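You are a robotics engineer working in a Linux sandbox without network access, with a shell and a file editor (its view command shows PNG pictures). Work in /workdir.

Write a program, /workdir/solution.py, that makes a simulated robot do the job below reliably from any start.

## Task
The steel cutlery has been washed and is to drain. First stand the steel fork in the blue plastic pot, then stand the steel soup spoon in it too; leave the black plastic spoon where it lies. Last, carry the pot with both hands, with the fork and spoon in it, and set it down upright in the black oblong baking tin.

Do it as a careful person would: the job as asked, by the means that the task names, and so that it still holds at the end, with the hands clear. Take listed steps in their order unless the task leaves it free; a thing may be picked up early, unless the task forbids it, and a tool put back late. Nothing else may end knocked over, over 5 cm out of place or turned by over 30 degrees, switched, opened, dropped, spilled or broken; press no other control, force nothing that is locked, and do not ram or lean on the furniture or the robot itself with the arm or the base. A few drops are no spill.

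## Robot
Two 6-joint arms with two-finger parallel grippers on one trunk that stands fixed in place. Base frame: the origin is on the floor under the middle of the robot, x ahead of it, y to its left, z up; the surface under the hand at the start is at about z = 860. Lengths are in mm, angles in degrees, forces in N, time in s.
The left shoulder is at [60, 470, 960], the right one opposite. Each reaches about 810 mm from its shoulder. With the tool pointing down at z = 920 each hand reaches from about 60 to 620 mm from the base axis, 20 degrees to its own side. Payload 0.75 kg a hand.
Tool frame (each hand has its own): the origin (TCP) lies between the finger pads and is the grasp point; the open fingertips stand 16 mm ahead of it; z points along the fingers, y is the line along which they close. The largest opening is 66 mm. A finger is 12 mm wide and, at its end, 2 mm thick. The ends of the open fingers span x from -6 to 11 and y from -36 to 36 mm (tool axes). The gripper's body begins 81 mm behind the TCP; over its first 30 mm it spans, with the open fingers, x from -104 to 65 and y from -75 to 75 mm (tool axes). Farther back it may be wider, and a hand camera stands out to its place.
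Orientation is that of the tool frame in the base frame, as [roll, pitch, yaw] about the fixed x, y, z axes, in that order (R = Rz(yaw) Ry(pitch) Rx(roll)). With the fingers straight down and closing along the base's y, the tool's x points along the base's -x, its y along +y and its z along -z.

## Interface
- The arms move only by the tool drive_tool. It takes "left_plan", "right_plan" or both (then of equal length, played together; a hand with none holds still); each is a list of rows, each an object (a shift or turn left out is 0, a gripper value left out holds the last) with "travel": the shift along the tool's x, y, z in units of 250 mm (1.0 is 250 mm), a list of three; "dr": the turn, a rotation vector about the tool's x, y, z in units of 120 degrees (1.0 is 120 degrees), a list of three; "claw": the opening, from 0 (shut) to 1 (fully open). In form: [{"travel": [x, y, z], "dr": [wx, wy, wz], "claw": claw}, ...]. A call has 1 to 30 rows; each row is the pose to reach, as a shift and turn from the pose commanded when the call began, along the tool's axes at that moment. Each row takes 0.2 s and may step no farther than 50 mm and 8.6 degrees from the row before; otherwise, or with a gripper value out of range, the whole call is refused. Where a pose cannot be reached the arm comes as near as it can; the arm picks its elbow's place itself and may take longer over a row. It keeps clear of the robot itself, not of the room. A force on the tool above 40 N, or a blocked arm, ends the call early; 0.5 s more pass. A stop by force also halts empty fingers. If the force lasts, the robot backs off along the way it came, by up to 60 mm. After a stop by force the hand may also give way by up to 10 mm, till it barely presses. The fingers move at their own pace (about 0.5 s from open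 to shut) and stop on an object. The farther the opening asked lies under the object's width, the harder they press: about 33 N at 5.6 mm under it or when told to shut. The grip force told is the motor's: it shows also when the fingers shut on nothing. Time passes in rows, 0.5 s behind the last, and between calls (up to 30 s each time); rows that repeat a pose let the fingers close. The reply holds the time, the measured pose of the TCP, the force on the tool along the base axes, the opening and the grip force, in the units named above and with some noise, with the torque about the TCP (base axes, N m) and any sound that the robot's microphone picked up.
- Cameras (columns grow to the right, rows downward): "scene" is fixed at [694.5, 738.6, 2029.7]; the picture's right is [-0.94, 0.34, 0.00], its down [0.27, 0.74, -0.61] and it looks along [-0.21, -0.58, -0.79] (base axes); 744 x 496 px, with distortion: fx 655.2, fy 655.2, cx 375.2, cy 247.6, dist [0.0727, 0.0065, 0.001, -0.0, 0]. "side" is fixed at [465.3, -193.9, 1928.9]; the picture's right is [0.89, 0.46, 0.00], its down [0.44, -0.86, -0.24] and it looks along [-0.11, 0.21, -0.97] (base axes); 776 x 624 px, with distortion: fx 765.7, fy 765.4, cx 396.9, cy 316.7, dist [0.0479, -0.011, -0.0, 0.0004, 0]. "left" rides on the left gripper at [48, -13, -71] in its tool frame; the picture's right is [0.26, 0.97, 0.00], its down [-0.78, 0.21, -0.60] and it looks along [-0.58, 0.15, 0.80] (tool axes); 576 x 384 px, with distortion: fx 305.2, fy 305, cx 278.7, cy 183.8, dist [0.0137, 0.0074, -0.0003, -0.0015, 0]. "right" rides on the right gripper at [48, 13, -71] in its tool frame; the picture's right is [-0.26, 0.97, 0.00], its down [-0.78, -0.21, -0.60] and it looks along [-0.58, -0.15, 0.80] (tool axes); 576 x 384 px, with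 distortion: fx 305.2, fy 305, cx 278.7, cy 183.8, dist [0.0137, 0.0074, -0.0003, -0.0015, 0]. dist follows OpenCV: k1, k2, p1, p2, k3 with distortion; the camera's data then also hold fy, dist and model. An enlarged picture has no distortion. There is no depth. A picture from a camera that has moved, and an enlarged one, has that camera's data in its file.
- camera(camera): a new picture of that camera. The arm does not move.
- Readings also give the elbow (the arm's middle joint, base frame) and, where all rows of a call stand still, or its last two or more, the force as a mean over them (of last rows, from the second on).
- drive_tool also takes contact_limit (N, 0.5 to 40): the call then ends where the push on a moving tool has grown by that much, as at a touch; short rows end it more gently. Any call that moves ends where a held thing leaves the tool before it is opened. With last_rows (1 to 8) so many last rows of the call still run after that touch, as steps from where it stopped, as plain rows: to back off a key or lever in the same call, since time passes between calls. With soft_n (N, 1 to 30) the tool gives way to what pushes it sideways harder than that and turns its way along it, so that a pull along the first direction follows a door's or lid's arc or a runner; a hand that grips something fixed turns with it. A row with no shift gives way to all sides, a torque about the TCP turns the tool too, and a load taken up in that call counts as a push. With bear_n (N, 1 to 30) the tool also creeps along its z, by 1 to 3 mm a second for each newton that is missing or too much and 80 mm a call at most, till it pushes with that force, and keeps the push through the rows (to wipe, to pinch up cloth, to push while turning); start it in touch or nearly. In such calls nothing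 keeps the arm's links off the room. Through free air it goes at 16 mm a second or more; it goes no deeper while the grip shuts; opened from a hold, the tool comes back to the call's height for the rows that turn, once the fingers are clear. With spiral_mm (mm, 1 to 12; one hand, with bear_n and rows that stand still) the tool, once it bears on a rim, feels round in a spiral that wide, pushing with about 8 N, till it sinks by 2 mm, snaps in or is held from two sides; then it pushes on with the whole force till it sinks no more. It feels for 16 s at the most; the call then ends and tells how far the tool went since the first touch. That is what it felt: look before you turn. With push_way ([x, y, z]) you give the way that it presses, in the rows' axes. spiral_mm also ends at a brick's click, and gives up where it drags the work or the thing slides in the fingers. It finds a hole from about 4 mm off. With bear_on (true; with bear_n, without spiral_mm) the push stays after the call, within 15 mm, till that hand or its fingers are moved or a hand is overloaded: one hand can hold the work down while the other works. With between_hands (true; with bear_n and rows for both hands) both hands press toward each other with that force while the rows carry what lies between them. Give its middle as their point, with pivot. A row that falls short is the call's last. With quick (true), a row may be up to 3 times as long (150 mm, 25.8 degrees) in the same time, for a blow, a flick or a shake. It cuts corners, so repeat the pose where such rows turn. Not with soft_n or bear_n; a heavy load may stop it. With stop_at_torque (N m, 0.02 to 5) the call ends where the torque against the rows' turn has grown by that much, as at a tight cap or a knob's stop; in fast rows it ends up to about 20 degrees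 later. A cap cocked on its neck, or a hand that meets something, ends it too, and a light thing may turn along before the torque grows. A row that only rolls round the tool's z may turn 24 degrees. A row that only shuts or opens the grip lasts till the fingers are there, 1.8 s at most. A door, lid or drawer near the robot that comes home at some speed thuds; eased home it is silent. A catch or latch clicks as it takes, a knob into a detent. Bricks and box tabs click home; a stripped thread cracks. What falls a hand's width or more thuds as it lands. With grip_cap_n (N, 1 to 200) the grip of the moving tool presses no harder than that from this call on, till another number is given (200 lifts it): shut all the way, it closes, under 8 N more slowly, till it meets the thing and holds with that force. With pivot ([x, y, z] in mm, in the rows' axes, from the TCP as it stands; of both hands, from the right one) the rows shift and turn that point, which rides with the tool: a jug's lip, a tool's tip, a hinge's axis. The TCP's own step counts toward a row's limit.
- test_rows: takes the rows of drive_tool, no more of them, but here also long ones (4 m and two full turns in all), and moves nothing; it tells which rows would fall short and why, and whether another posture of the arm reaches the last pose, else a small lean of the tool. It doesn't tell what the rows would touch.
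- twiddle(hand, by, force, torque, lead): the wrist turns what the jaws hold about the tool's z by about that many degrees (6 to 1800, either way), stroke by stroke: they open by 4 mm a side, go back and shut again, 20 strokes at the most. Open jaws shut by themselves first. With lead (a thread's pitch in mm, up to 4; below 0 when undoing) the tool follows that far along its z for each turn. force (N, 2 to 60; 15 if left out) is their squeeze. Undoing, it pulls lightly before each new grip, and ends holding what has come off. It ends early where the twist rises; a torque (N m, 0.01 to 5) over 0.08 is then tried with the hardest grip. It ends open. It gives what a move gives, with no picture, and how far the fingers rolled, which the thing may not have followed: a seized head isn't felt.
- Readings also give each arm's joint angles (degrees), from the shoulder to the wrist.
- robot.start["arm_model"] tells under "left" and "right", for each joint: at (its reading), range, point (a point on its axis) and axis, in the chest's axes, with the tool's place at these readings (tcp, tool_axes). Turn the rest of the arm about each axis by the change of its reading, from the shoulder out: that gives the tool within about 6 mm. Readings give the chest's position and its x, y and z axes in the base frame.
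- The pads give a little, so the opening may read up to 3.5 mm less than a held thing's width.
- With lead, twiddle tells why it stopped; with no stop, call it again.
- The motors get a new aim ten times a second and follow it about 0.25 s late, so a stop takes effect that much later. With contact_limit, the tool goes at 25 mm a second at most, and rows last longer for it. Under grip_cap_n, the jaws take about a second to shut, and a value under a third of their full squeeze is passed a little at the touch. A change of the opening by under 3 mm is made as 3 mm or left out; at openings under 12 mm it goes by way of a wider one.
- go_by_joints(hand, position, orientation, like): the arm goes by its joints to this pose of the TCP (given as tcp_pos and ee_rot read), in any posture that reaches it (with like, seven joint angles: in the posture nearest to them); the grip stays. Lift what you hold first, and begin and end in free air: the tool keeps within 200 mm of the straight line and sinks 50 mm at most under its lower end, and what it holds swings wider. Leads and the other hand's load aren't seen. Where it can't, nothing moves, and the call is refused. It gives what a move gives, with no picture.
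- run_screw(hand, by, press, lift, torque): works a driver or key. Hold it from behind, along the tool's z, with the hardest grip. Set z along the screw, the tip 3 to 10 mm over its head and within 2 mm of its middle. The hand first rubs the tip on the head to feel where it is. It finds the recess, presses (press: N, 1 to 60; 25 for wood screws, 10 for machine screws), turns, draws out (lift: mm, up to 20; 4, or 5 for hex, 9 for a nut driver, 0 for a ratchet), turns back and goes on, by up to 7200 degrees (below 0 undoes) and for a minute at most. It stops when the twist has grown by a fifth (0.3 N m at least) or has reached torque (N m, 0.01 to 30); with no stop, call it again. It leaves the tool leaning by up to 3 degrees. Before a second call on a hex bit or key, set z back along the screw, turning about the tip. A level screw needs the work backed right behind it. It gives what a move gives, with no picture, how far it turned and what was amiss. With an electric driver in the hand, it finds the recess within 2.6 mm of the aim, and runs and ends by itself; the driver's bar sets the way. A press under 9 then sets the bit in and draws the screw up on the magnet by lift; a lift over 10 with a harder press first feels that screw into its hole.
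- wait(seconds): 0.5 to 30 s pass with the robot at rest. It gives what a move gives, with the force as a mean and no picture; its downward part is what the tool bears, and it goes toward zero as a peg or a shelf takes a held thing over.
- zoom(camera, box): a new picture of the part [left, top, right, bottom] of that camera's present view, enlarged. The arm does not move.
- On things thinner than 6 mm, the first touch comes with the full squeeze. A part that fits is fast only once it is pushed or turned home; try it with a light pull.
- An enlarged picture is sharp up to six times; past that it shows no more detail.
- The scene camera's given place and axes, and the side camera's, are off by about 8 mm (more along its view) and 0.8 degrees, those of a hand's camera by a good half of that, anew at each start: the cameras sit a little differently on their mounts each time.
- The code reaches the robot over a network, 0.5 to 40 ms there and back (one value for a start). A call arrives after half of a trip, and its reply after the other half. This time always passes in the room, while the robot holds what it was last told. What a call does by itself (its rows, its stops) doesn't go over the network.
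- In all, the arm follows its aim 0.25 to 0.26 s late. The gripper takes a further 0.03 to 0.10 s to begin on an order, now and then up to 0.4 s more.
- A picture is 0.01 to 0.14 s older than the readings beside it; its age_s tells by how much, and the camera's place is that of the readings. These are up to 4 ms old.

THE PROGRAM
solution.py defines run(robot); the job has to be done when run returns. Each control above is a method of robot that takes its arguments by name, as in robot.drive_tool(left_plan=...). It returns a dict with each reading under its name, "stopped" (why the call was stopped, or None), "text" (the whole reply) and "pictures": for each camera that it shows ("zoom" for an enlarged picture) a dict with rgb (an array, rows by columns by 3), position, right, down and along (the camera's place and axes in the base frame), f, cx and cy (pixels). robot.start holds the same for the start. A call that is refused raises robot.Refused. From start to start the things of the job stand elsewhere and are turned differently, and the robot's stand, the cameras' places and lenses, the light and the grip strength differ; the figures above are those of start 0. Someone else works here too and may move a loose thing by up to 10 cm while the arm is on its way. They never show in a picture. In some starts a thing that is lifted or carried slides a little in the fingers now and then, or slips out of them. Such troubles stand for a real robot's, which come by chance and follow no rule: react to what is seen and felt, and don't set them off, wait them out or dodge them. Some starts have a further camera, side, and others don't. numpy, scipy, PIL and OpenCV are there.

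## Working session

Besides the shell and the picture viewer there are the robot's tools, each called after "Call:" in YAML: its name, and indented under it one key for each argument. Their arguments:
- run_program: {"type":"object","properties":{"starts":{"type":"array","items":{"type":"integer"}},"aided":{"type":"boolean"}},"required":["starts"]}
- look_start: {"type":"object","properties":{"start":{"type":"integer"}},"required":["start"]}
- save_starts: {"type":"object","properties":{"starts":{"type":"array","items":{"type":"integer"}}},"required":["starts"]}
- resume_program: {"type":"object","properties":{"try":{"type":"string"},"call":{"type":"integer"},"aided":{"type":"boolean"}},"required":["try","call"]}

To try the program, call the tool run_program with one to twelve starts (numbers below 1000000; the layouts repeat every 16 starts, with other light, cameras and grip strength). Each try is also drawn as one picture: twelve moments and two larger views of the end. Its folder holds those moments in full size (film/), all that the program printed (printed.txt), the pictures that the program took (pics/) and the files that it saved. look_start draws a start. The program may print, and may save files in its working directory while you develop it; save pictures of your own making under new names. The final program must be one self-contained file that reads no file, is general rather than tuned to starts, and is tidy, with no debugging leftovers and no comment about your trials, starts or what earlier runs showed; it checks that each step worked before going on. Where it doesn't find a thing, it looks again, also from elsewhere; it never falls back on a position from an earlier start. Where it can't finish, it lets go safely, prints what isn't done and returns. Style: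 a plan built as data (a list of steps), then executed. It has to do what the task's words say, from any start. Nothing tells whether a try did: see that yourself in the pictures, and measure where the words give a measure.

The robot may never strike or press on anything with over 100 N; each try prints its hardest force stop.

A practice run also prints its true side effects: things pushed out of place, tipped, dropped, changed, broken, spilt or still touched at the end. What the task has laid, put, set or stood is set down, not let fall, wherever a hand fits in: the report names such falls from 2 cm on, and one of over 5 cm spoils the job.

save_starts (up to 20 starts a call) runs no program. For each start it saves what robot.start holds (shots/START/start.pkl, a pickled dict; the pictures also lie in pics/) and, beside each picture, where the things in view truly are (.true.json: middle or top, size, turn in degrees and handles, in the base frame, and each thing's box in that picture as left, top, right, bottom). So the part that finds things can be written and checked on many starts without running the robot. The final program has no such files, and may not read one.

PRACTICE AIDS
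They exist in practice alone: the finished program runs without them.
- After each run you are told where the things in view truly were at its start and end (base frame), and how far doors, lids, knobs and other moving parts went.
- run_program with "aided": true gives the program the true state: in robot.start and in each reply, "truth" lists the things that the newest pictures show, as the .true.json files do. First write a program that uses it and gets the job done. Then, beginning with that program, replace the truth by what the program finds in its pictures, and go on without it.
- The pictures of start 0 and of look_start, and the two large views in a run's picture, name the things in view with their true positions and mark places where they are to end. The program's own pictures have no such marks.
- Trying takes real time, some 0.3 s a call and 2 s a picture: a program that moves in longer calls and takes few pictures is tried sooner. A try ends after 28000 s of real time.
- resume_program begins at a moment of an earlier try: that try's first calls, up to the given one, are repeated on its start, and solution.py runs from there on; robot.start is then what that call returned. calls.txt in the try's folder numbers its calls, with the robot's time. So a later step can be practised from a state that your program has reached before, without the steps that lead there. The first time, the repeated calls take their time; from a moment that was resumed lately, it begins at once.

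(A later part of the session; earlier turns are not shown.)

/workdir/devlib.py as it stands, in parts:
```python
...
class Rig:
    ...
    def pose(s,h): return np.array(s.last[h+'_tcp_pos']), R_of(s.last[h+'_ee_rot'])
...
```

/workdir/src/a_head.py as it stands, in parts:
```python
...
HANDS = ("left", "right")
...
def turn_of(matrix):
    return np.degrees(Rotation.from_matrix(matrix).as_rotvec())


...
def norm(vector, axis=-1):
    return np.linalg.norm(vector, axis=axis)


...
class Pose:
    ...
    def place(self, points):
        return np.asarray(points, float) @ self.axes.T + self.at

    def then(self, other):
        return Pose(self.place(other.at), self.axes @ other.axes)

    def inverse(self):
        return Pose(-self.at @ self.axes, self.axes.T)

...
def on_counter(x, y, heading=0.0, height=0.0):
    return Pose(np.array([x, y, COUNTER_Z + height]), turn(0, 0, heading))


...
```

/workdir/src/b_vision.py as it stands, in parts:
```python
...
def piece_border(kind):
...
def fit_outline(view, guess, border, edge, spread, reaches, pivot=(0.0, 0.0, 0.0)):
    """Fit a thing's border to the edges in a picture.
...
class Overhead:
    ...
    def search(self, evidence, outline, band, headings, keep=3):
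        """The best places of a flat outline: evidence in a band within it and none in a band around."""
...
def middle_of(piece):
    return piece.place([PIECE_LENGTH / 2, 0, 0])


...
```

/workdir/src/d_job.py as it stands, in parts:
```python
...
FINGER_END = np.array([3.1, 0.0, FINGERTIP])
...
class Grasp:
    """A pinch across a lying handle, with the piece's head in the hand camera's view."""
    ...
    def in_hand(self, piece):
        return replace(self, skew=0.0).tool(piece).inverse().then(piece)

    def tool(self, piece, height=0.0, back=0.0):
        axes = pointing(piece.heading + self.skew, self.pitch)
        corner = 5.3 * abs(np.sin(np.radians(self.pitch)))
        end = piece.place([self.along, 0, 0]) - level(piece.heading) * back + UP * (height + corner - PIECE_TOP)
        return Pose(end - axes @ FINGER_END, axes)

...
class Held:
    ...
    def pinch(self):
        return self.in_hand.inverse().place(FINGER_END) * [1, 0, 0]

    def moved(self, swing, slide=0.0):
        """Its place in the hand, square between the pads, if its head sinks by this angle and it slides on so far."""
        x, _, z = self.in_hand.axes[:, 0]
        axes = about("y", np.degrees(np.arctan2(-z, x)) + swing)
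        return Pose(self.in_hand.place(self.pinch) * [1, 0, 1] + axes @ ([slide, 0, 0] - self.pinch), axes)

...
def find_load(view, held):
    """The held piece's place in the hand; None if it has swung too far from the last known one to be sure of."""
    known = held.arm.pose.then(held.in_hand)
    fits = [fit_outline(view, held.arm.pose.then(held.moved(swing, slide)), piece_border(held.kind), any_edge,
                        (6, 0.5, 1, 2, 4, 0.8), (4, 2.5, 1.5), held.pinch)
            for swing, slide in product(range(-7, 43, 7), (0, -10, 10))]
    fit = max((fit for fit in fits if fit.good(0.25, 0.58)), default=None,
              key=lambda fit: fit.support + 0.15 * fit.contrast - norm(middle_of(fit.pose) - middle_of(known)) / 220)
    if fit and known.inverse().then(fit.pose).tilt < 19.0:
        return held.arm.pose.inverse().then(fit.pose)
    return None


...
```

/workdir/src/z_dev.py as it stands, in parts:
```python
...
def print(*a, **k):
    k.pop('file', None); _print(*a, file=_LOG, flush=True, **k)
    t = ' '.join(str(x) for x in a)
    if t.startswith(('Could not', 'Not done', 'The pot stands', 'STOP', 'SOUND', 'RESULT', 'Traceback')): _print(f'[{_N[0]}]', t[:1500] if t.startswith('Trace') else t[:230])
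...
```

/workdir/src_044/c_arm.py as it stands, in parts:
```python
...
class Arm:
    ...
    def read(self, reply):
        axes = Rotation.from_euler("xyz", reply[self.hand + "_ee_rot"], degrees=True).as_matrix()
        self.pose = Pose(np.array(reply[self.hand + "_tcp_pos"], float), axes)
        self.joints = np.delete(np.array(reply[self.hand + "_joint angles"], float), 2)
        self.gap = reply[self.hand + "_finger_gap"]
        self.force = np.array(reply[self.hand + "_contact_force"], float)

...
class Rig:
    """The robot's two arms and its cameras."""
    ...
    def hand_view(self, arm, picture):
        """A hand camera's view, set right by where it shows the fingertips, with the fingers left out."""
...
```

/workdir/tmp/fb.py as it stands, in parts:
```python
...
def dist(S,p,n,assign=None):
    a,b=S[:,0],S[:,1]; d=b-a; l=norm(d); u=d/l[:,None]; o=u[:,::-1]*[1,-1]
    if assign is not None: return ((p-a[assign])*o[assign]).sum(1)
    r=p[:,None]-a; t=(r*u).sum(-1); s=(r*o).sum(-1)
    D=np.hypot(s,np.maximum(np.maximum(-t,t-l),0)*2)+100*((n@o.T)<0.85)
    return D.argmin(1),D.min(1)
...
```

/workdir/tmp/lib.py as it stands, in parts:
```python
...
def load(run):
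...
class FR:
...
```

View /workdir/tmp/a.png

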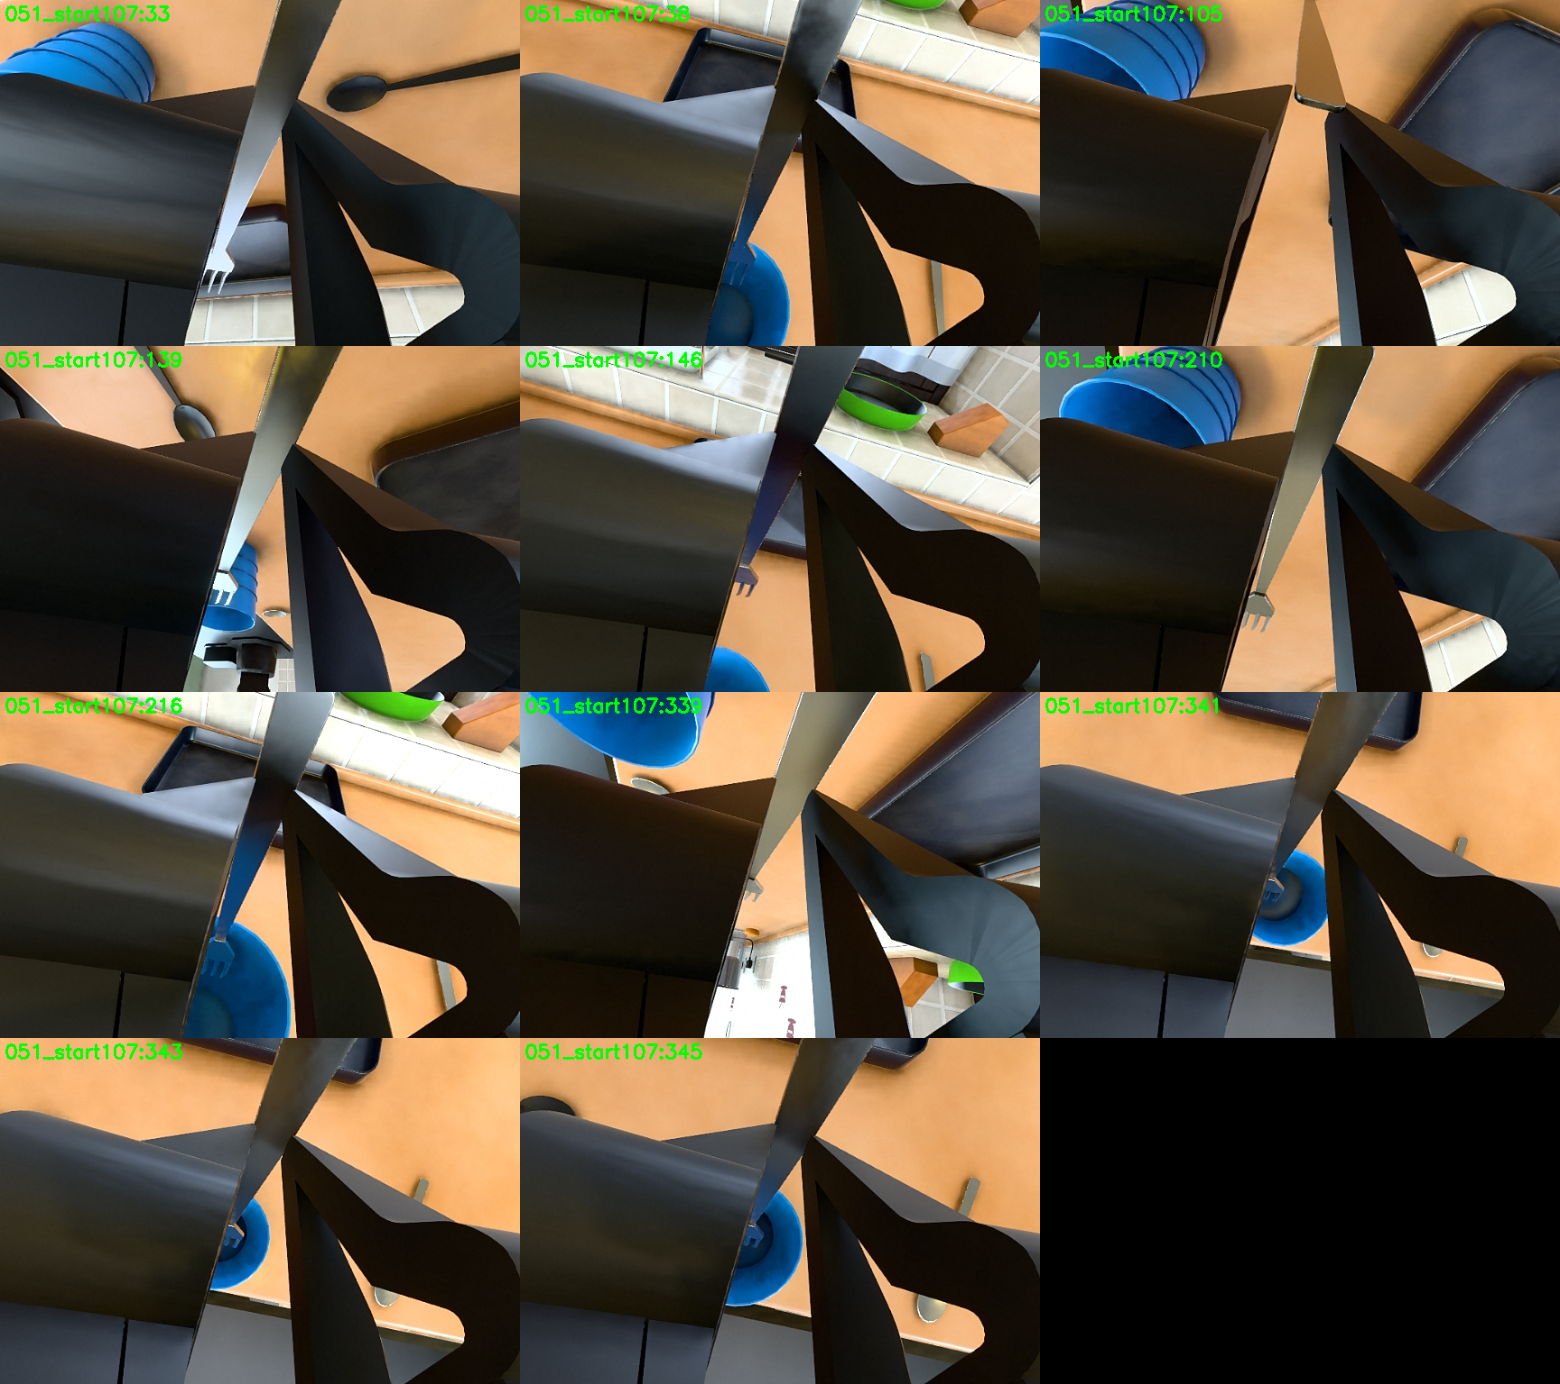

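```bash
cd /workdir && cat > tmp/fl.py <<'EOF'
exec(open('/workdir/tmp/lib.py').read())
import re
def looks(run):
    """yields (n, view, arm, kind, nominal in_hand, first of this hold)"""
    start,log=load(run); rig=Rig(FR(start)); T=open(f'runs/{run}/trace.txt').read().split('\n')
    marks={}; g=None; kind=None; last=0; mode=None
    for l in T:
        m=re.match(r'== (pick up|stand) the (\w+)',l)
        if l.startswith('=='): mode=m and m[1]; kind=m and m[2]
        m=re.search(r'choose_grasp .*Grasp\((\w+) s(\d+) a(-?\d+)',l)
        if m: g=(m[1],int(m[2]),int(m[3]),l)
        m=re.match(r'\[(\d+)\] t=\S+ (\S+) [lr] .* gap=(\S+)',l)
        if m and mode=='stand' and 'stand_in_pot' in m[2] and 2<float(m[3])<19: marks[int(m[1])+1]=(kind,g)
    prev=None
    for n,(name,k,r) in enumerate(log[1:],1):
        if not isinstance(r,dict): continue
        if 'left_tcp_pos' in r:
            for a in rig.arms.values(): a.read(r)
        if name=='camera' and k['camera'] in HANDS and (n in marks or len(rig.mount_errors[k['camera']])<5):
            v=rig.hand_view(rig.arms[k['camera']],r['pictures'][k['camera']])
            if n in marks and marks[n][1][0]==k['camera']:
                kind,g=marks[n]; arm=rig.arms[g[0]]
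                yield n,v,arm,kind,Grasp(arm,g[1],g[2]).in_hand(on_counter(300,0,0,5)),g is not prev
                prev=g
def desc(held,ih):
    d=held.in_hand.inverse().then(ih); return f"sw{turn_of(d.axes)[1]:+.0f} sl{-(ih.inverse().place(FINGER_END)[0]-held.pinch[0]):+.0f}"
if __name__=='__main__':
  for run in sys.argv[1:]:
    for n,v,arm,kind,nom,first in looks(run):
        if first: held=Held(kind,arm,nom); h0=Held(kind,arm,nom); print()
        fits=[fit_outline(v, arm.pose.then(held.moved(swing, slide)), piece_border(kind), any_edge,(6, 0.5, 1, 2, 4, 0.8), (4, 2.5, 1.5), held.pinch) for swing, slide in product(range(-7, 43, 7), (0, -10, 10))]
        o=lambda f: f"{desc(h0,arm.pose.inverse().then(f.pose))} s{f.support:.2f} c{f.contrast:.2f} n{f.seen:.2f}"
        ih=find_load(v,held)
        print(run,n,kind,'known:',o(fits[3]),'| top:',' ; '.join(o(f) for f in sorted(fits,key=lambda f:-f.support-.15*f.contrast)[:3]),'=>',ih and desc(h0,ih))
        if ih: held.in_hand=ih
EOF
time python3 tmp/fl.py 051_start107
```

```text
051_start107 33 fork known: sw-4 sl+1 s0.98 c2.17 n0.30 | top: sw-4 sl+1 s0.98 c2.17 n0.30 ; sw-2 sl+4 s0.98 c2.16 n0.29 ; sw-1 sl+4 s0.95 c2.01 n0.30 => sw-4 sl+1
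051_start107 36 fork known: sw-10 sl-3 s0.81 c1.80 n0.27 | top: sw+5 sl+0 s0.96 c1.93 n0.24 ; sw+3 sl+5 s0.96 c1.94 n0.22 ; sw+0 sl-9 s0.96 c1.95 n0.21 => sw-9 sl-13
051_start107 38 fork known: sw-2 sl-16 s0.95 c2.13 n0.19 | top: sw+1 sl-21 s1.00 c2.24 n0.18 ; sw-0 sl-16 s1.00 c2.24 n0.20 ; sw+3 sl-19 s1.00 c2.24 n0.19 => None

051_start107 105 fork known: sw-2 sl+2 s0.08 c0.16 n0.47 | top: sw+23 sl+13 s0.15 c0.31 n0.37 ; sw+19 sl-11 s0.15 c0.27 n0.40 ; sw+25 sl-11 s0.14 c0.23 n0.41 => None

051_start107 139 fork known: sw-7 sl-7 s0.65 c1.24 n0.28 | top: sw+0 sl-21 s1.00 c1.91 n0.19 ; sw+5 sl-5 s1.00 c1.89 n0.24 ; sw+2 sl-10 s1.00 c1.88 n0.22 => sw-7 sl-7
051_start107 142 fork known: sw-9 sl-9 s0.57 c0.98 n0.26 | top: sw+9 sl-14 s1.00 c2.06 n0.19 ; sw+9 sl-1 s0.98 c2.01 n0.22 ; sw+6 sl-21 s0.95 c1.98 n0.18 => sw-13 sl-6
051_start107 144 fork known: sw-12 sl-11 s0.59 c1.25 n0.28 | top: sw+4 sl-23 s1.00 c2.46 n0.17 ; sw+8 sl-16 s1.00 c2.46 n0.19 ; sw+6 sl-21 s1.00 c2.46 n0.19 => None
051_start107 146 fork known: sw-14 sl-4 s0.50 c1.10 n0.28 | top: sw+5 sl-21 s1.00 c2.39 n0.17 ; sw+7 sl-21 s1.00 c2.36 n0.19 ; sw+4 sl-19 s1.00 c2.35 n0.19 => None

051_start107 210 fork known: sw-3 sl-1 s1.00 c2.01 n0.30 | top: sw-4 sl-7 s1.00 c2.01 n0.30 ; sw-3 sl-1 s1.00 c2.01 n0.30 ; sw-3 sl-1 s1.00 c2.00 n0.30 => sw-3 sl-1
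051_start107 212 fork known: sw-8 sl+2 s0.69 c1.62 n0.30 | top: sw+1 sl-2 s1.00 c2.28 n0.24 ; sw-8 sl-9 s0.98 c2.31 n0.22 ; sw+7 sl-1 s1.00 c2.10 n0.25 => sw-11 sl-18
051_start107 214 fork known: sw-6 sl-20 s1.00 c2.23 n0.20 | top: sw+4 sl-20 s1.00 c2.37 n0.21 ; sw-0 sl-24 s1.00 c2.37 n0.20 ; sw-6 sl-23 s1.00 c2.32 n0.18 => sw-15 sl-23
051_start107 216 fork known: sw-10 sl-24 s0.62 c1.23 n0.27 | top: sw+5 sl-13 s1.00 c2.25 n0.24 ; sw-2 sl-24 s1.00 c2.25 n0.20 ; sw+3 sl-15 s1.00 c2.23 n0.23 => None

051_start107 339 fork known: sw-1 sl-1 s1.00 c2.09 n0.26 | top: sw-1 sl-1 s1.00 c2.09 n0.26 ; sw+0 sl-0 s1.00 c2.09 n0.27 ; sw-2 sl-7 s1.00 c2.09 n0.26 => sw-1 sl-1
051_start107 341 fork known: sw+0 sl-3 s1.00 c2.12 n0.26 | top: sw+0 sl-3 s1.00 c2.12 n0.26 ; sw-2 sl-7 s1.00 c2.10 n0.26 ; sw-1 sl-11 s1.00 c2.08 n0.25 => sw+0 sl-3
051_start107 343 fork known: sw+2 sl-2 s1.00 c2.27 n0.27 | top: sw+2 sl-8 s1.00 c2.32 n0.26 ; sw+3 sl-1 s1.00 c2.31 n0.27 ; sw+4 sl-4 s1.00 c2.28 n0.28 => sw+1 sl-2
051_start107 345 fork known: sw+2 sl-2 s0.98 c2.38 n0.27 | top: sw+4 sl-3 s1.00 c2.42 n0.28 ; sw+2 sl-7 s1.00 c2.41 n0.26 ; sw+1 sl-11 s1.00 c2.40 n0.25 => sw+4 sl-3
051_start107 362 fork known: sw+1 sl-1 s1.00 c2.48 n0.26 | top: sw+2 sl-7 s1.00 c2.50 n0.26 ; sw+0 sl+0 s1.00 c2.50 n0.27 ; sw-1 sl-10 s1.00 c2.49 n0.25 => sw+3 sl-3

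051_start107 410 spoon known: sw-2 sl+3 s0.99 c2.19 n0.40 | top: sw-2 sl+2 s1.00 c2.22 n0.40 ; sw-2 sl+2 s0.99 c2.21 n0.40 ; sw-2 sl+3 s0.99 c2.19 n0.40 => sw-2 sl+2
051_start107 412 spoon known: sw-2 sl+1 s0.88 c1.80 n0.36 | top: sw+11 sl+15 s0.96 c1.41 n0.31 ; sw+9 sl+1 s0.92 c1.56 n0.38 ; sw-2 sl+1 s0.88 c1.80 n0.36 => sw-2 sl+1
051_start107 414 spoon known: sw-3 sl+2 s0.98 c2.08 n0.38 | top: sw-3 sl+2 s0.98 c2.08 n0.38 ; sw+1 sl+1 s0.90 c1.76 n0.38 ; sw+6 sl+16 s0.90 c1.62 n0.31 => sw-3 sl+2
051_start107 416 spoon known: sw-3 sl+1 s0.99 c2.28 n0.35 | top: sw-3 sl+1 s0.99 c2.28 n0.35 ; sw-3 sl+1 s0.96 c2.21 n0.35 ; sw-1 sl+16 s0.94 c2.09 n0.32 => sw-3 sl+1
051_start107 430 spoon known: sw-6 sl+1 s0.97 c2.20 n0.43 | top: sw-6 sl+1 s0.97 c2.20 n0.43 ; sw-10 sl-4 s0.96 c2.18 n0.46 ; sw-7 sl-7 s0.94 c2.03 n0.46 => sw-6 sl+1
real	1m0.894s
user	0m55.895s
sys	0m0.336s
```

```bash
cd /workdir && grep -c "has swung" runs/*/trace.txt | grep -v ":0"; ls runs | tr '\n' ' '; ls tmp | tr '\n' ' '
```

```text
runs/016_start0/trace.txt:2
runs/016_start12/trace.txt:3
runs/019_start19/trace.txt:1
runs/023_start24/trace.txt:1
runs/029_start35/trace.txt:1
runs/043_start33/trace.txt:1
runs/051_start107/trace.txt:4
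002_start0 003_start0 004_start0 005_start0 006_start0 006_start1 006_start2 007_start0 008_start2 008_start4 009_start0 009_start2 010_start0 010_start2 011_start1 011_start3 011_start4 011_start5 011_start6 011_start7 011_start8 011_start9 012_start3 012_start4 012_start5 012_start7 013_start7 014_start7 015_start10 015_start11 015_start12 015_start13 015_start3 015_start6 016_start0 016_start12 017_start12 018_start14 018_start15 018_start3 018_start4 018_start7 019_start19 019_start21 019_start24 019_start7 020_start24 021_start24 022_start7 023_start19 023_start23 023_start24 023_start3 023_start40 023_start7 024_start7 025_start7 026_start7 027_start12 027_start23 027_start3 027_start40 028_start3 029_start33 029_start35 029_start37 029_start38 029_start41 029_start42 029_start45 029_start46 029_start47 029_start48 029_start50 029_start52 030_start42 031_start42 032_start42 033_start42 034_start48 035_start48 036_start42 037_start12 037_start42 037_start47 037_start48 037_start50 037_start7 038_start42 039_start42 040_start42 041_start42 042_start42 043_start33 043_start35 043_start41 043_start42 043_start45 043_start47 043_start48 043_start50 043_start52 043_start7 044_start11 044_start12 044_start42 044_start47 044_start48 044_start7 045_start7 046_start12 047_start48 048_start11 049_start42 050_start47 051_start100 051_start101 051_start102 051_start103 051_start104 051_start105 051_start106 051_start107 051_start108 051_start109 051_start110 051_start111 a.png b.png b.py cs.py d1.py d2.py ds.py ds1.pkl ds1.pkl.res ds2.pkl ds2.pkl.res e_pinch.py ev.py ev2.py ev6.py exp_sq.py exp_tail.py fb.py fc.py ff.py fl.py fp.py fr.py gr.py hd.py ih.pkl ih.py ih2.py ih3.py ih4.py ih5.py ih6.py ih7.py ih8.py ih9.py ih_b.pkl ih_f.pkl ins.py lib.py m_scene_0.png m_scene_1.png m_scene_2.png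 m_scene_3.png m_side.png m_side_0.png m_side_1.png m_side_2.png m_side_3.png mini.py mkh.py mkrep.py mkrow.py mkx.py mont.py mont2.py o0 o1 p2.py pc.py potfit.py rc.py rc2.py rc3.py reach.py rect1.py rect2.py resume_tail.py sb.py sq.py sq2.py sq3.py sq4.py sum.py t1.py t2.py t3.pkl t3.py t4.py t5.py t6.py tb.pkl tb.py tc.py tf.py tips.py tk.py tl.py tp.py tp2.py tp3.py tp4.py tp5.py tq.py tr1.py trials.py ts.py tt.py tv.py 
```

```bash
cd /workdir && cat tmp/ih8.py tmp/ih9.py; head -40 tmp/ih.py; python3 - <<'EOF'
import pickle
for f in ('ih','ih_b','ih_f'):
    import os; print(f, os.path.getsize(f'/workdir/tmp/{f}.pkl')/1e6)
EOF
```

```text
import sys,re; sys.path.insert(0,'/workdir/tmp')
from ih2 import *
class A: pass
out=[]
for d in data+pickle.load(open('tmp/ih_b.pkl','rb')):
    v,tool,ih=mk(d); arm=A(); arm.pose=tool; held=Held(d['kind'],arm,ih); fs=[]
    for sw,s in product(range(-7,43,7),(0,-10,10)):
        f=fit_outline(v,tool.then(held.moved(sw,s)),piece_border(held.kind),any_edge,(6,.5,1,2,4,.8),(4,2.5,1.5),held.pinch)
        rel=tool.then(ih).inverse().then(f.pose)
        fs.append((turn_of(rel.axes)[1],f.support,f.contrast,f.seen,norm(middle_of(rel)-[95,0,0])))
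    t=d['true']; 
    if d['run'][:3]!='016' and (d['run'],d['kind']) in (('011_start9','fork'),('015_start6','fork')): t=0
    if d['run']=='012_start3' and d['n']>200: continue
    out.append((d['run'],d['n'],t,np.array(fs)))
pickle.dump(out,open('tmp/ih_f.pkl','wb'))
import pickle,numpy as np
out=pickle.load(open('/workdir/tmp/ih_f.pkl','rb'))
for wc in (0,.1,.2,.3):
  for sc in (120,180,250,400):
   for th in (.58,.7):
    fa=[];mi=[]
    for run,n,t,f in out:
        ok=f[(f[:,3]>=.25)&(f[:,1]>=th)]
        sw=None if not len(ok) else ok[np.argmax(ok[:,1]+wc*ok[:,2]-ok[:,4]/sc),0]
        flag=sw is None or sw>19
        if t<17 and flag: fa.append(f'{run[2:].replace("_start",".")}:{n}')
        if t>24 and not flag: mi.append(f'{run[2:].replace("_start",".")}:{n}({t:.0f})')
    print(wc,sc,th,'false',len(fa),fa[:6],'missed',len(mi),mi[:5])
import sys,re; sys.path.insert(0,'/workdir/tmp')
from lib import *
data=[]
for d in sorted(glob.glob('runs/01[1-5]_*')):
    run=os.path.basename(d)
    if not os.path.exists(d+'/log.pkl') or run[:3] in('013','014'): continue
    try: start,log=load(run)
    except Exception as e: print(run,'skip',e); continue
    g=None;kind=None
    for l in open(d+'/trace.txt'):
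        m=re.search(r'Grasp\((\w+) s(\d+) a(-?\d+)',l)
        if m: g=(m.group(1),int(m.group(2)),int(m.group(3)))
        m=re.match(r'== stand the (\w+)',l)
        if m: kind=m.group(1)
        m=re.search(r'\[(\d+)\] best_of look_at_load (.*?) \[',l)
        if m:
            n=int(m.group(1)); v,rig=view_at(start,log,n); arm=rig.arms[g[0]]
            ih=Grasp(arm,g[1],g[2]).in_hand(on_counter(0,0))
            data.append(dict(run=run,n=n,kind=kind,pic=dict(rgb=v.rgb.astype(np.uint8)),eye=v.eye,axes=v.axes,focal=v.focal,middle=v.middle,dist=v.dist,clear=v.clear>.5,pose=(arm.pose.at,arm.pose.axes),ih=(ih.at,ih.axes),g=g,old=m.group(2),gap=arm.gap))
pickle.dump(data,open('tmp/ih.pkl','wb')); print(len(data))
start,log=load('015_start3'); print(Rig(FR(start)).arms['left'].limits)
ih 159.406343
ih_b 61.104691
ih_f 0.248499
```

```bash
cd /workdir && cat > tmp/fl2.py <<'EOF'
exec(open('/workdir/tmp/fl.py').read().split("if __name__")[0])
out=[]
for run in sys.argv[2:]:
    for n,v,arm,kind,ih,first in looks(run):
        held=Held(kind,arm,ih); tool=arm.pose; fs=[]
        for sw,s in product(range(-7,43,7),(0,-10,10)):
            f=fit_outline(v,tool.then(held.moved(sw,s)),piece_border(held.kind),any_edge,(6,.5,1,2,4,.8),(4,2.5,1.5),held.pinch)
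            rel=tool.then(ih).inverse().then(f.pose)
            fs.append((turn_of(rel.axes)[1],f.support,f.contrast,f.seen,norm(middle_of(rel)-[95,0,0]),rel.at[0]))
        out.append((run,n,0,np.array(fs)))
pickle.dump(out,open(sys.argv[1],'wb'))
EOF
(OMP_NUM_THREADS=1 python3 tmp/fl2.py tmp/ih_g1.pkl 051_start10{0,1,2,3,4,5} 044_start{7,11,12} &  OMP_NUM_THREADS=1 python3 tmp/fl2.py tmp/ih_g2.pkl 051_start10{6,7,8,9} 051_start11{0,1} 044_start{42,47,48}; wait)
```

```text
(no output)
```

```bash
cd /workdir && cat > tmp/fl3.py <<'EOF'
import pickle,numpy as np
old=pickle.load(open('/workdir/tmp/ih_f.pkl','rb')); new=pickle.load(open('/workdir/tmp/ih_g1.pkl','rb'))+pickle.load(open('/workdir/tmp/ih_g2.pkl','rb'))
print(len(old),len(new),'real swings',[round(t) for _,_,t,_ in old if t>10])
def ev(name,seen,th,key):
    fa=[];mi=[];err=[];dist=[]
    for run,n,t,f in old+new:
        ok=f[(f[:,3]>=seen)&(f[:,1]>=th)]
        b=None if not len(ok) else ok[np.argmax(key(*ok.T[:5]))]
        sw=None if b is None else b[0]
        flag=sw is None or sw>19
        if t<17 and flag: fa.append(f'{run[1:].replace("_start",".")}:{n}')
        if t>24 and not flag: mi.append(f'{run[1:].replace("_start",".")}:{n}({t:.0f})')
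        if not flag and t<24: err.append(abs(sw-t)); dist.append(b[4] if t==0 else 0)
    print(name,seen,th,'false',len(fa),fa[:6],'missed',len(mi),mi[:4],'err p50/90/99',np.percentile(err,[50,90,99]).round(1),'dist',np.percentile(dist,[50,90,99]).round(0))
for seen in (.25,.2,.15):
    ev('old',seen,.58,lambda sw,s,c,n,d:s+.15*c-d/220)
for wn in (.5,1,2):
  for sc in (120,220):
    ev(f'+{wn}n /{sc}',.15,.58,lambda sw,s,c,n,d:s+.15*c+wn*n-d/sc)
for sc in (300,500,800):
    ev(f'count/{sc}',.15,.58,lambda sw,s,c,n,d:n*(s+.15*c-.6)-d/sc)
EOF
python3 tmp/fl3.py
```

```text
244 199 real swings [13, 13, 13, 11, 10, 11, 12, 12, 12, 88, 84, 85, 85, 86, 42, 43, 42, 41, 42, 42, 42, 41, 72, 72, 64, 65, 66, 68, 69, 55, 34, 34, 39, 39, 28, 29, 30, 31, 31, 32, 94, 94, 96, 96, 89, 69, 68, 76, 76, 76, 76, 65, 47, 34, 33, 37, 44, 47, 48, 51, 51, 38]
old 0.25 0.58 false 4 ['51.107:38', '51.107:105', '51.107:146', '51.107:214'] missed 0 [] err p50/90/99 [ 1.9  5.7 12. ] dist [ 1.  7. 16.]
old 0.2 0.58 false 1 ['51.107:105'] missed 0 [] err p50/90/99 [ 1.8  5.4 11.3] dist [ 1.  7. 15.]
old 0.15 0.58 false 1 ['51.107:105'] missed 0 [] err p50/90/99 [ 1.8  5.4 11.3] dist [ 1.  7. 15.]
+0.5n /120 0.15 0.58 false 1 ['51.107:105'] missed 3 ['16.0:106(42)', '16.0:108(41)', '16.0:272(55)'] err p50/90/99 [ 1.8  5.3 11.3] dist [ 1.  6. 14.]
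+0.5n /220 0.15 0.58 false 1 ['51.107:105'] missed 1 ['16.0:106(42)'] err p50/90/99 [ 1.8  5.4 11.3] dist [ 1.  7. 15.]
+1n /120 0.15 0.58 false 1 ['51.107:105'] missed 3 ['16.0:106(42)', '16.0:108(41)', '16.0:272(55)'] err p50/90/99 [ 1.8  5.4 11.9] dist [ 1.  6. 14.]
+1n /220 0.15 0.58 false 1 ['51.107:105'] missed 2 ['16.0:106(42)', '16.0:108(41)'] err p50/90/99 [ 1.8  5.4 11.1] dist [ 1.  7. 15.]
+2n /120 0.15 0.58 false 2 ['15.11:115', '51.107:105'] missed 4 ['16.0:106(42)', '16.0:108(41)', '16.0:112(42)', '16.0:272(55)'] err p50/90/99 [ 2.1  5.7 12.6] dist [ 1.  7. 14.]
+2n /220 0.15 0.58 false 4 ['11.9:241', '12.5:34', '15.11:115', '51.107:105'] missed 4 ['16.0:106(42)', '16.0:108(41)', '16.0:112(42)', '16.0:272(55)'] err p50/90/99 [ 2.3  6.2 14.1] dist [ 1.  8. 16.]
count/300 0.15 0.58 false 1 ['51.107:105'] missed 3 ['16.0:106(42)', '16.0:108(41)', '16.0:272(55)'] err p50/90/99 [ 1.9  5.4 11.9] dist [ 1.  7. 14.]
count/500 0.15 0.58 false 1 ['51.107:105'] missed 2 ['16.0:106(42)', '16.0:108(41)'] err p50/90/99 [ 2.   5.5 11.9] dist [ 1.  7. 15.]
count/800 0.15 0.58 false 1 ['51.107:105'] missed 1 ['16.0:108(41)'] err p50/90/99 [ 2.   5.6 12.4] dist [ 1.  7. 15.]
```

```bash
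cd /workdir && sed -i 's/fit.good(0.25, 0.58)/fit.good(0.18, 0.58)/' src/d_job.py && for r in 106 108 111; do grep -m1 -B12 "no longer under" runs/051_start$r/trace.txt | grep "best_of\|recognise" | cut -c1-200; grep -A14 -m1 "no longer under" runs/051_start$r/trace.txt | grep "survey" | cut -c1-220 | head -3; grep -m1 " survey " runs/051_start$r/trace.txt | cut -c1-220; echo; done; grep -E "^==|Could not|choose_grasp|survey  " runs/051_start106/trace.txt | cut -c1-220 | sed -n 12,50p; echo;  grep -E "^==|Could not|choose_grasp|survey  " runs/051_start104/trace.txt | cut -c1-220 | sed -n 8,40p
```

```text
   [13] recognise  ['fork'] -> <[304.6 278.4 855.6] h-90 t3.4>
   [15] best_of pot_near 1.00/0.96 1.00/0.96 1.00/0.96 [] -> <[379.  129.1 860.8] h0 t3.0>
   [15] recognise  ['fork'] -> <[298.  281.3 881.1] h-91 t2.8>
   [20] best_of home_in 1.00/0.95 0.93/0.34 1.00/0.95 1.00/0.88 0.95/0.29 1.00/0.88 1.00/0.95 0.88/0.38 1.00/0.70 [] -> <[299.5 281.1 872. ] h-90 t0.1>
   [24] best_of home_in 0.92/0.00 0.84/0.00 0.95/0.00 0.90/0.00 0.82/0.00 0.93/0.00 0.94/0.00 0.85/0.00 1.00/0.00 [] -> None
[26] t=37.2 travel<park<survey l n=15 p=[ 118.6  331.4 1076.3] d=[-1.4  1.4  1.3] dR=[-0.2 -0.1  0. ] F=[5.3, -7.2, 5.6] gap=35.9 g=0.0
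   [30] survey  [] -> {pot: <[387.3 128.4 859.8] h0 t0.1>, tin: <[602.2 117.2 860. ] h90 t0.0>, fork: <[272.5 344.3 865. ] h-90 t0.0>}
   [13] survey  [] -> {pot: <[407.6 120.  859.8] h-0 t0.0>, tin: <[622.4 114.8 860. ] h91 t0.0>, fork: <[327.1 264.7 865. ] h-90 t0.0>}

   [11] recognise  ['fork'] -> None
   [11] best_of find_pot 1.00/1.00 [] -> <[381.7 174.2 859.9] h0 t0.1>
   [12] recognise  ['fork'] -> <[295.1 326.2 854.4] h-90 t1.0>
   [14] best_of pot_near 1.00/0.99 1.00/0.99 1.00/0.99 [] -> <[385.4 180.6 859. ] h0 t2.3>
   [14] recognise  ['fork'] -> <[295.8 329.9 872.9] h-89 t2.1>
   [18] best_of home_in 1.00/0.03 0.89/0.00 1.00/0.00 1.00/0.07 0.90/0.00 1.00/0.09 1.00/0.00 0.90/0.00 1.00/0.00 [] -> None
[20] t=33.3 travel<park<survey l n=20 p=[ 120.1  329.5 1075. ] d=[ 0.1 -0.5  0. ] dR=[-0.1 -0.2  0. ] F=[6.5, -8.4, 6.4] gap=36.0 g=0.0
   [25] survey  [] -> {pot: <[381.7 174.2 859.9] h0 t0.1>, tin: <[630.6 200.7 860. ] h98 t0.0>, fork: <[265.6 365.3 865. ] h-97 t0.0>}
   [12] survey  [] -> {pot: <[405.6 176.8 859.8] h0 t0.0>, tin: <[653.7 206.3 860. ] h99 t0.0>, fork: <[319.2 323.6 864.9] h-90 t0.0>}

   [8] best_of find_pot 1.00/1.00 [] -> <[379.4 -63.  859.8] h0 t0.0>
   [9] recognise  ['fork'] -> <[372.3 191.4 858.9] h-169 t0.9>
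   [11] best_of pot_near 0.24/0.97 0.24/0.95 0.23/0.97 [] -> <[368.8 -41.9 858.6] h-0 t1.4>
   [11] recognise  ['fork'] -> <[386.2 214.3 869. ] h-174 t0.1>
   [16] best_of home_in 1.00/0.28 1.00/0.33 1.00/0.14 1.00/0.38 0.94/0.39 1.00/0.15 1.00/0.15 1.00/0.24 1.00/0.13 [] -> None
[18] t=41.0 travel<park<survey l n=28 p=[ 120.7  328.8 1075.8] d=[ 0.7 -1.2  0.8] dR=[-0.1 -0.3  0. ] F=[5.3, -7.9, 7.2] gap=36.0 g=0.1
   [23] survey  [] -> {pot: <[393.1 -40.4 859.9] h-0 t0.1>, tin: <[615.8 -73.2 860. ] h85 t0.0>, fork: <[486.1 246.1 865. ] h-171 t0.0>}
   [9] survey  [] -> {pot: <[379.4 -63.  859.8] h0 t0.0>, tin: <[601.6 -90.7 860. ] h85 t0.0>, fork: <[375.8 195.7 865. ] h-169 t0.0>}

== pick up the spoon
   [91] survey  [] -> {pot: <[387.9 128.5 859.8] h0 t0.1>, tin: <[602.2 117.2 860. ] h90 t0.0>, spoon: <[ 429.1 -196.9  865. ] h92 t0.0>}
   [91] choose_grasp  [] -> Grasp(right s42 a-10)
   [93] choose_grasp  [] -> Grasp(right s42 a-10)
Could not pick up the spoon: stopped in row 8 (right hand): the held thing left the tool; the commanded pose is now the measured one.
== stand the spoon in the pot
Could not stand the spoon in the pot: the spoon is not in the hand.
== pick up the spoon
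   [126] survey  [] -> {pot: <[387.9 128.5 859.8] h0 t0.1>, tin: <[602.2 117.2 860. ] h90 t0.0>, spoon: <[ 430.7 -206.8  865. ] h92 t0.0>}
   [126] choose_grasp  [] -> Grasp(right s42 a-10)
   [128] choose_grasp  [] -> Grasp(right s42 a-10)
Could not pick up the spoon: stopped in row 8 (right hand): the held thing left the tool; the commanded pose is now the measured one.
== stand the spoon in the pot
Could not stand the spoon in the pot: the spoon is not in the hand.
== pick up the spoon
   [162] survey  [] -> {pot: <[387.9 128.5 859.8] h0 t0.1>, tin: <[602.2 117.2 860. ] h90 t0.0>, spoon: <[ 430.1 -224.2  865. ] h95 t0.0>}
   [162] choose_grasp  [] -> Grasp(right s42 a-10)
   [164] choose_grasp  [] -> Grasp(right s42 a-10)
== stand the spoon in the pot
   [196] survey  [] -> {pot: <[387.9 128.5 859.8] h0 t0.1>, tin: <[602.2 117.2 860. ] h90 t0.0>}
Could not stand the spoon in the pot: this grip on the spoon will not do.
== pick up the spoon
   [228] survey  [] -> {pot: <[408.  120.3 859.8] h-0 t0.0>, tin: <[622.4 114.7 860. ] h91 t0.0>, spoon: <[ 361.4 -220.2  865. ] h-84 t0.0>}
   [228] choose_grasp  [] -> Grasp(right s42 a-10)
   [231] choose_grasp  [] -> Grasp(right s42 a-10)
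== stand the spoon in the pot
   [303] survey  [] -> {pot: <[408.  120.3 859.8] h-0 t0.0>, tin: <[622.4 114.8 860. ] h91 t0.0>}
== take the pot in both hands
   [305] survey  [] -> {pot: <[408.  120.3 859.8] h-0 t0.0>, tin: <[622.4 114.8 860. ] h91 t0.0>}
== lift the pot
== set the pot down in the tin
== see the pot stand in the tin
   [419] survey  [] -> {pot: <[565.2  54.8 860. ] h0 t0.0>, tin: <[622.3 114.8 860. ] h91 t0.0>}
== take the left hand away
== take the right hand away

   [79] survey  [] -> {pot: <[415.2  45.7 859.8] h-0 t0.0>, tin: <[620. 167. 860.] h92 t0.0>, spoon: <[ 377.1 -241.4  865. ] h90 t0.0>}
   [79] choose_grasp  [] -> Grasp(right s49 a0)
   [81] choose_grasp  [] -> Grasp(right s42 a-10)
== stand the spoon in the pot
   [126] survey  [] -> {pot: <[415.1  45.7 859.8] h-0 t0.0>, tin: <[620.1 167.  860. ] h92 t0.0>}
Could not stand the spoon in the pot: the pot is not under the hand.
== stand the spoon in the pot
   [130] survey  [] -> {pot: <[386.2  51.  859.9] h0 t0.1>, tin: <[593.7 174.4 860. ] h91 t0.0>}
Could not stand the spoon in the pot: this grip on the spoon will not do.
== pick up the spoon
   [163] survey  [] -> {pot: <[415.2  45.6 859.8] h-0 t0.0>, tin: <[620. 167. 860.] h92 t0.0>, spoon: <[ 358.6 -211.1  865. ] h-75 t0.0>}
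   [163] choose_grasp  [] -> Grasp(right s49 a0)
   [166] choose_grasp  [] -> Grasp(right s42 a0)
== stand the spoon in the pot
   [235] survey  [] -> {pot: <[415.2  45.6 859.8] h-0 t0.0>, tin: <[620. 167. 860.] h92 t0.0>}
== take the pot in both hands
   [237] survey  [] -> {pot: <[415.2  45.7 859.8] h-0 t0.0>, tin: <[620. 167. 860.] h92 t0.0>}
== lift the pot
== set the pot down in the tin
== see the pot stand in the tin
   [346] survey  [] -> {pot: <[562.2  86.4 860. ] h-0 t0.0>, tin: <[619.8 167.1 860. ] h92 t0.0>}
== take the left hand away
== take the right hand away
```

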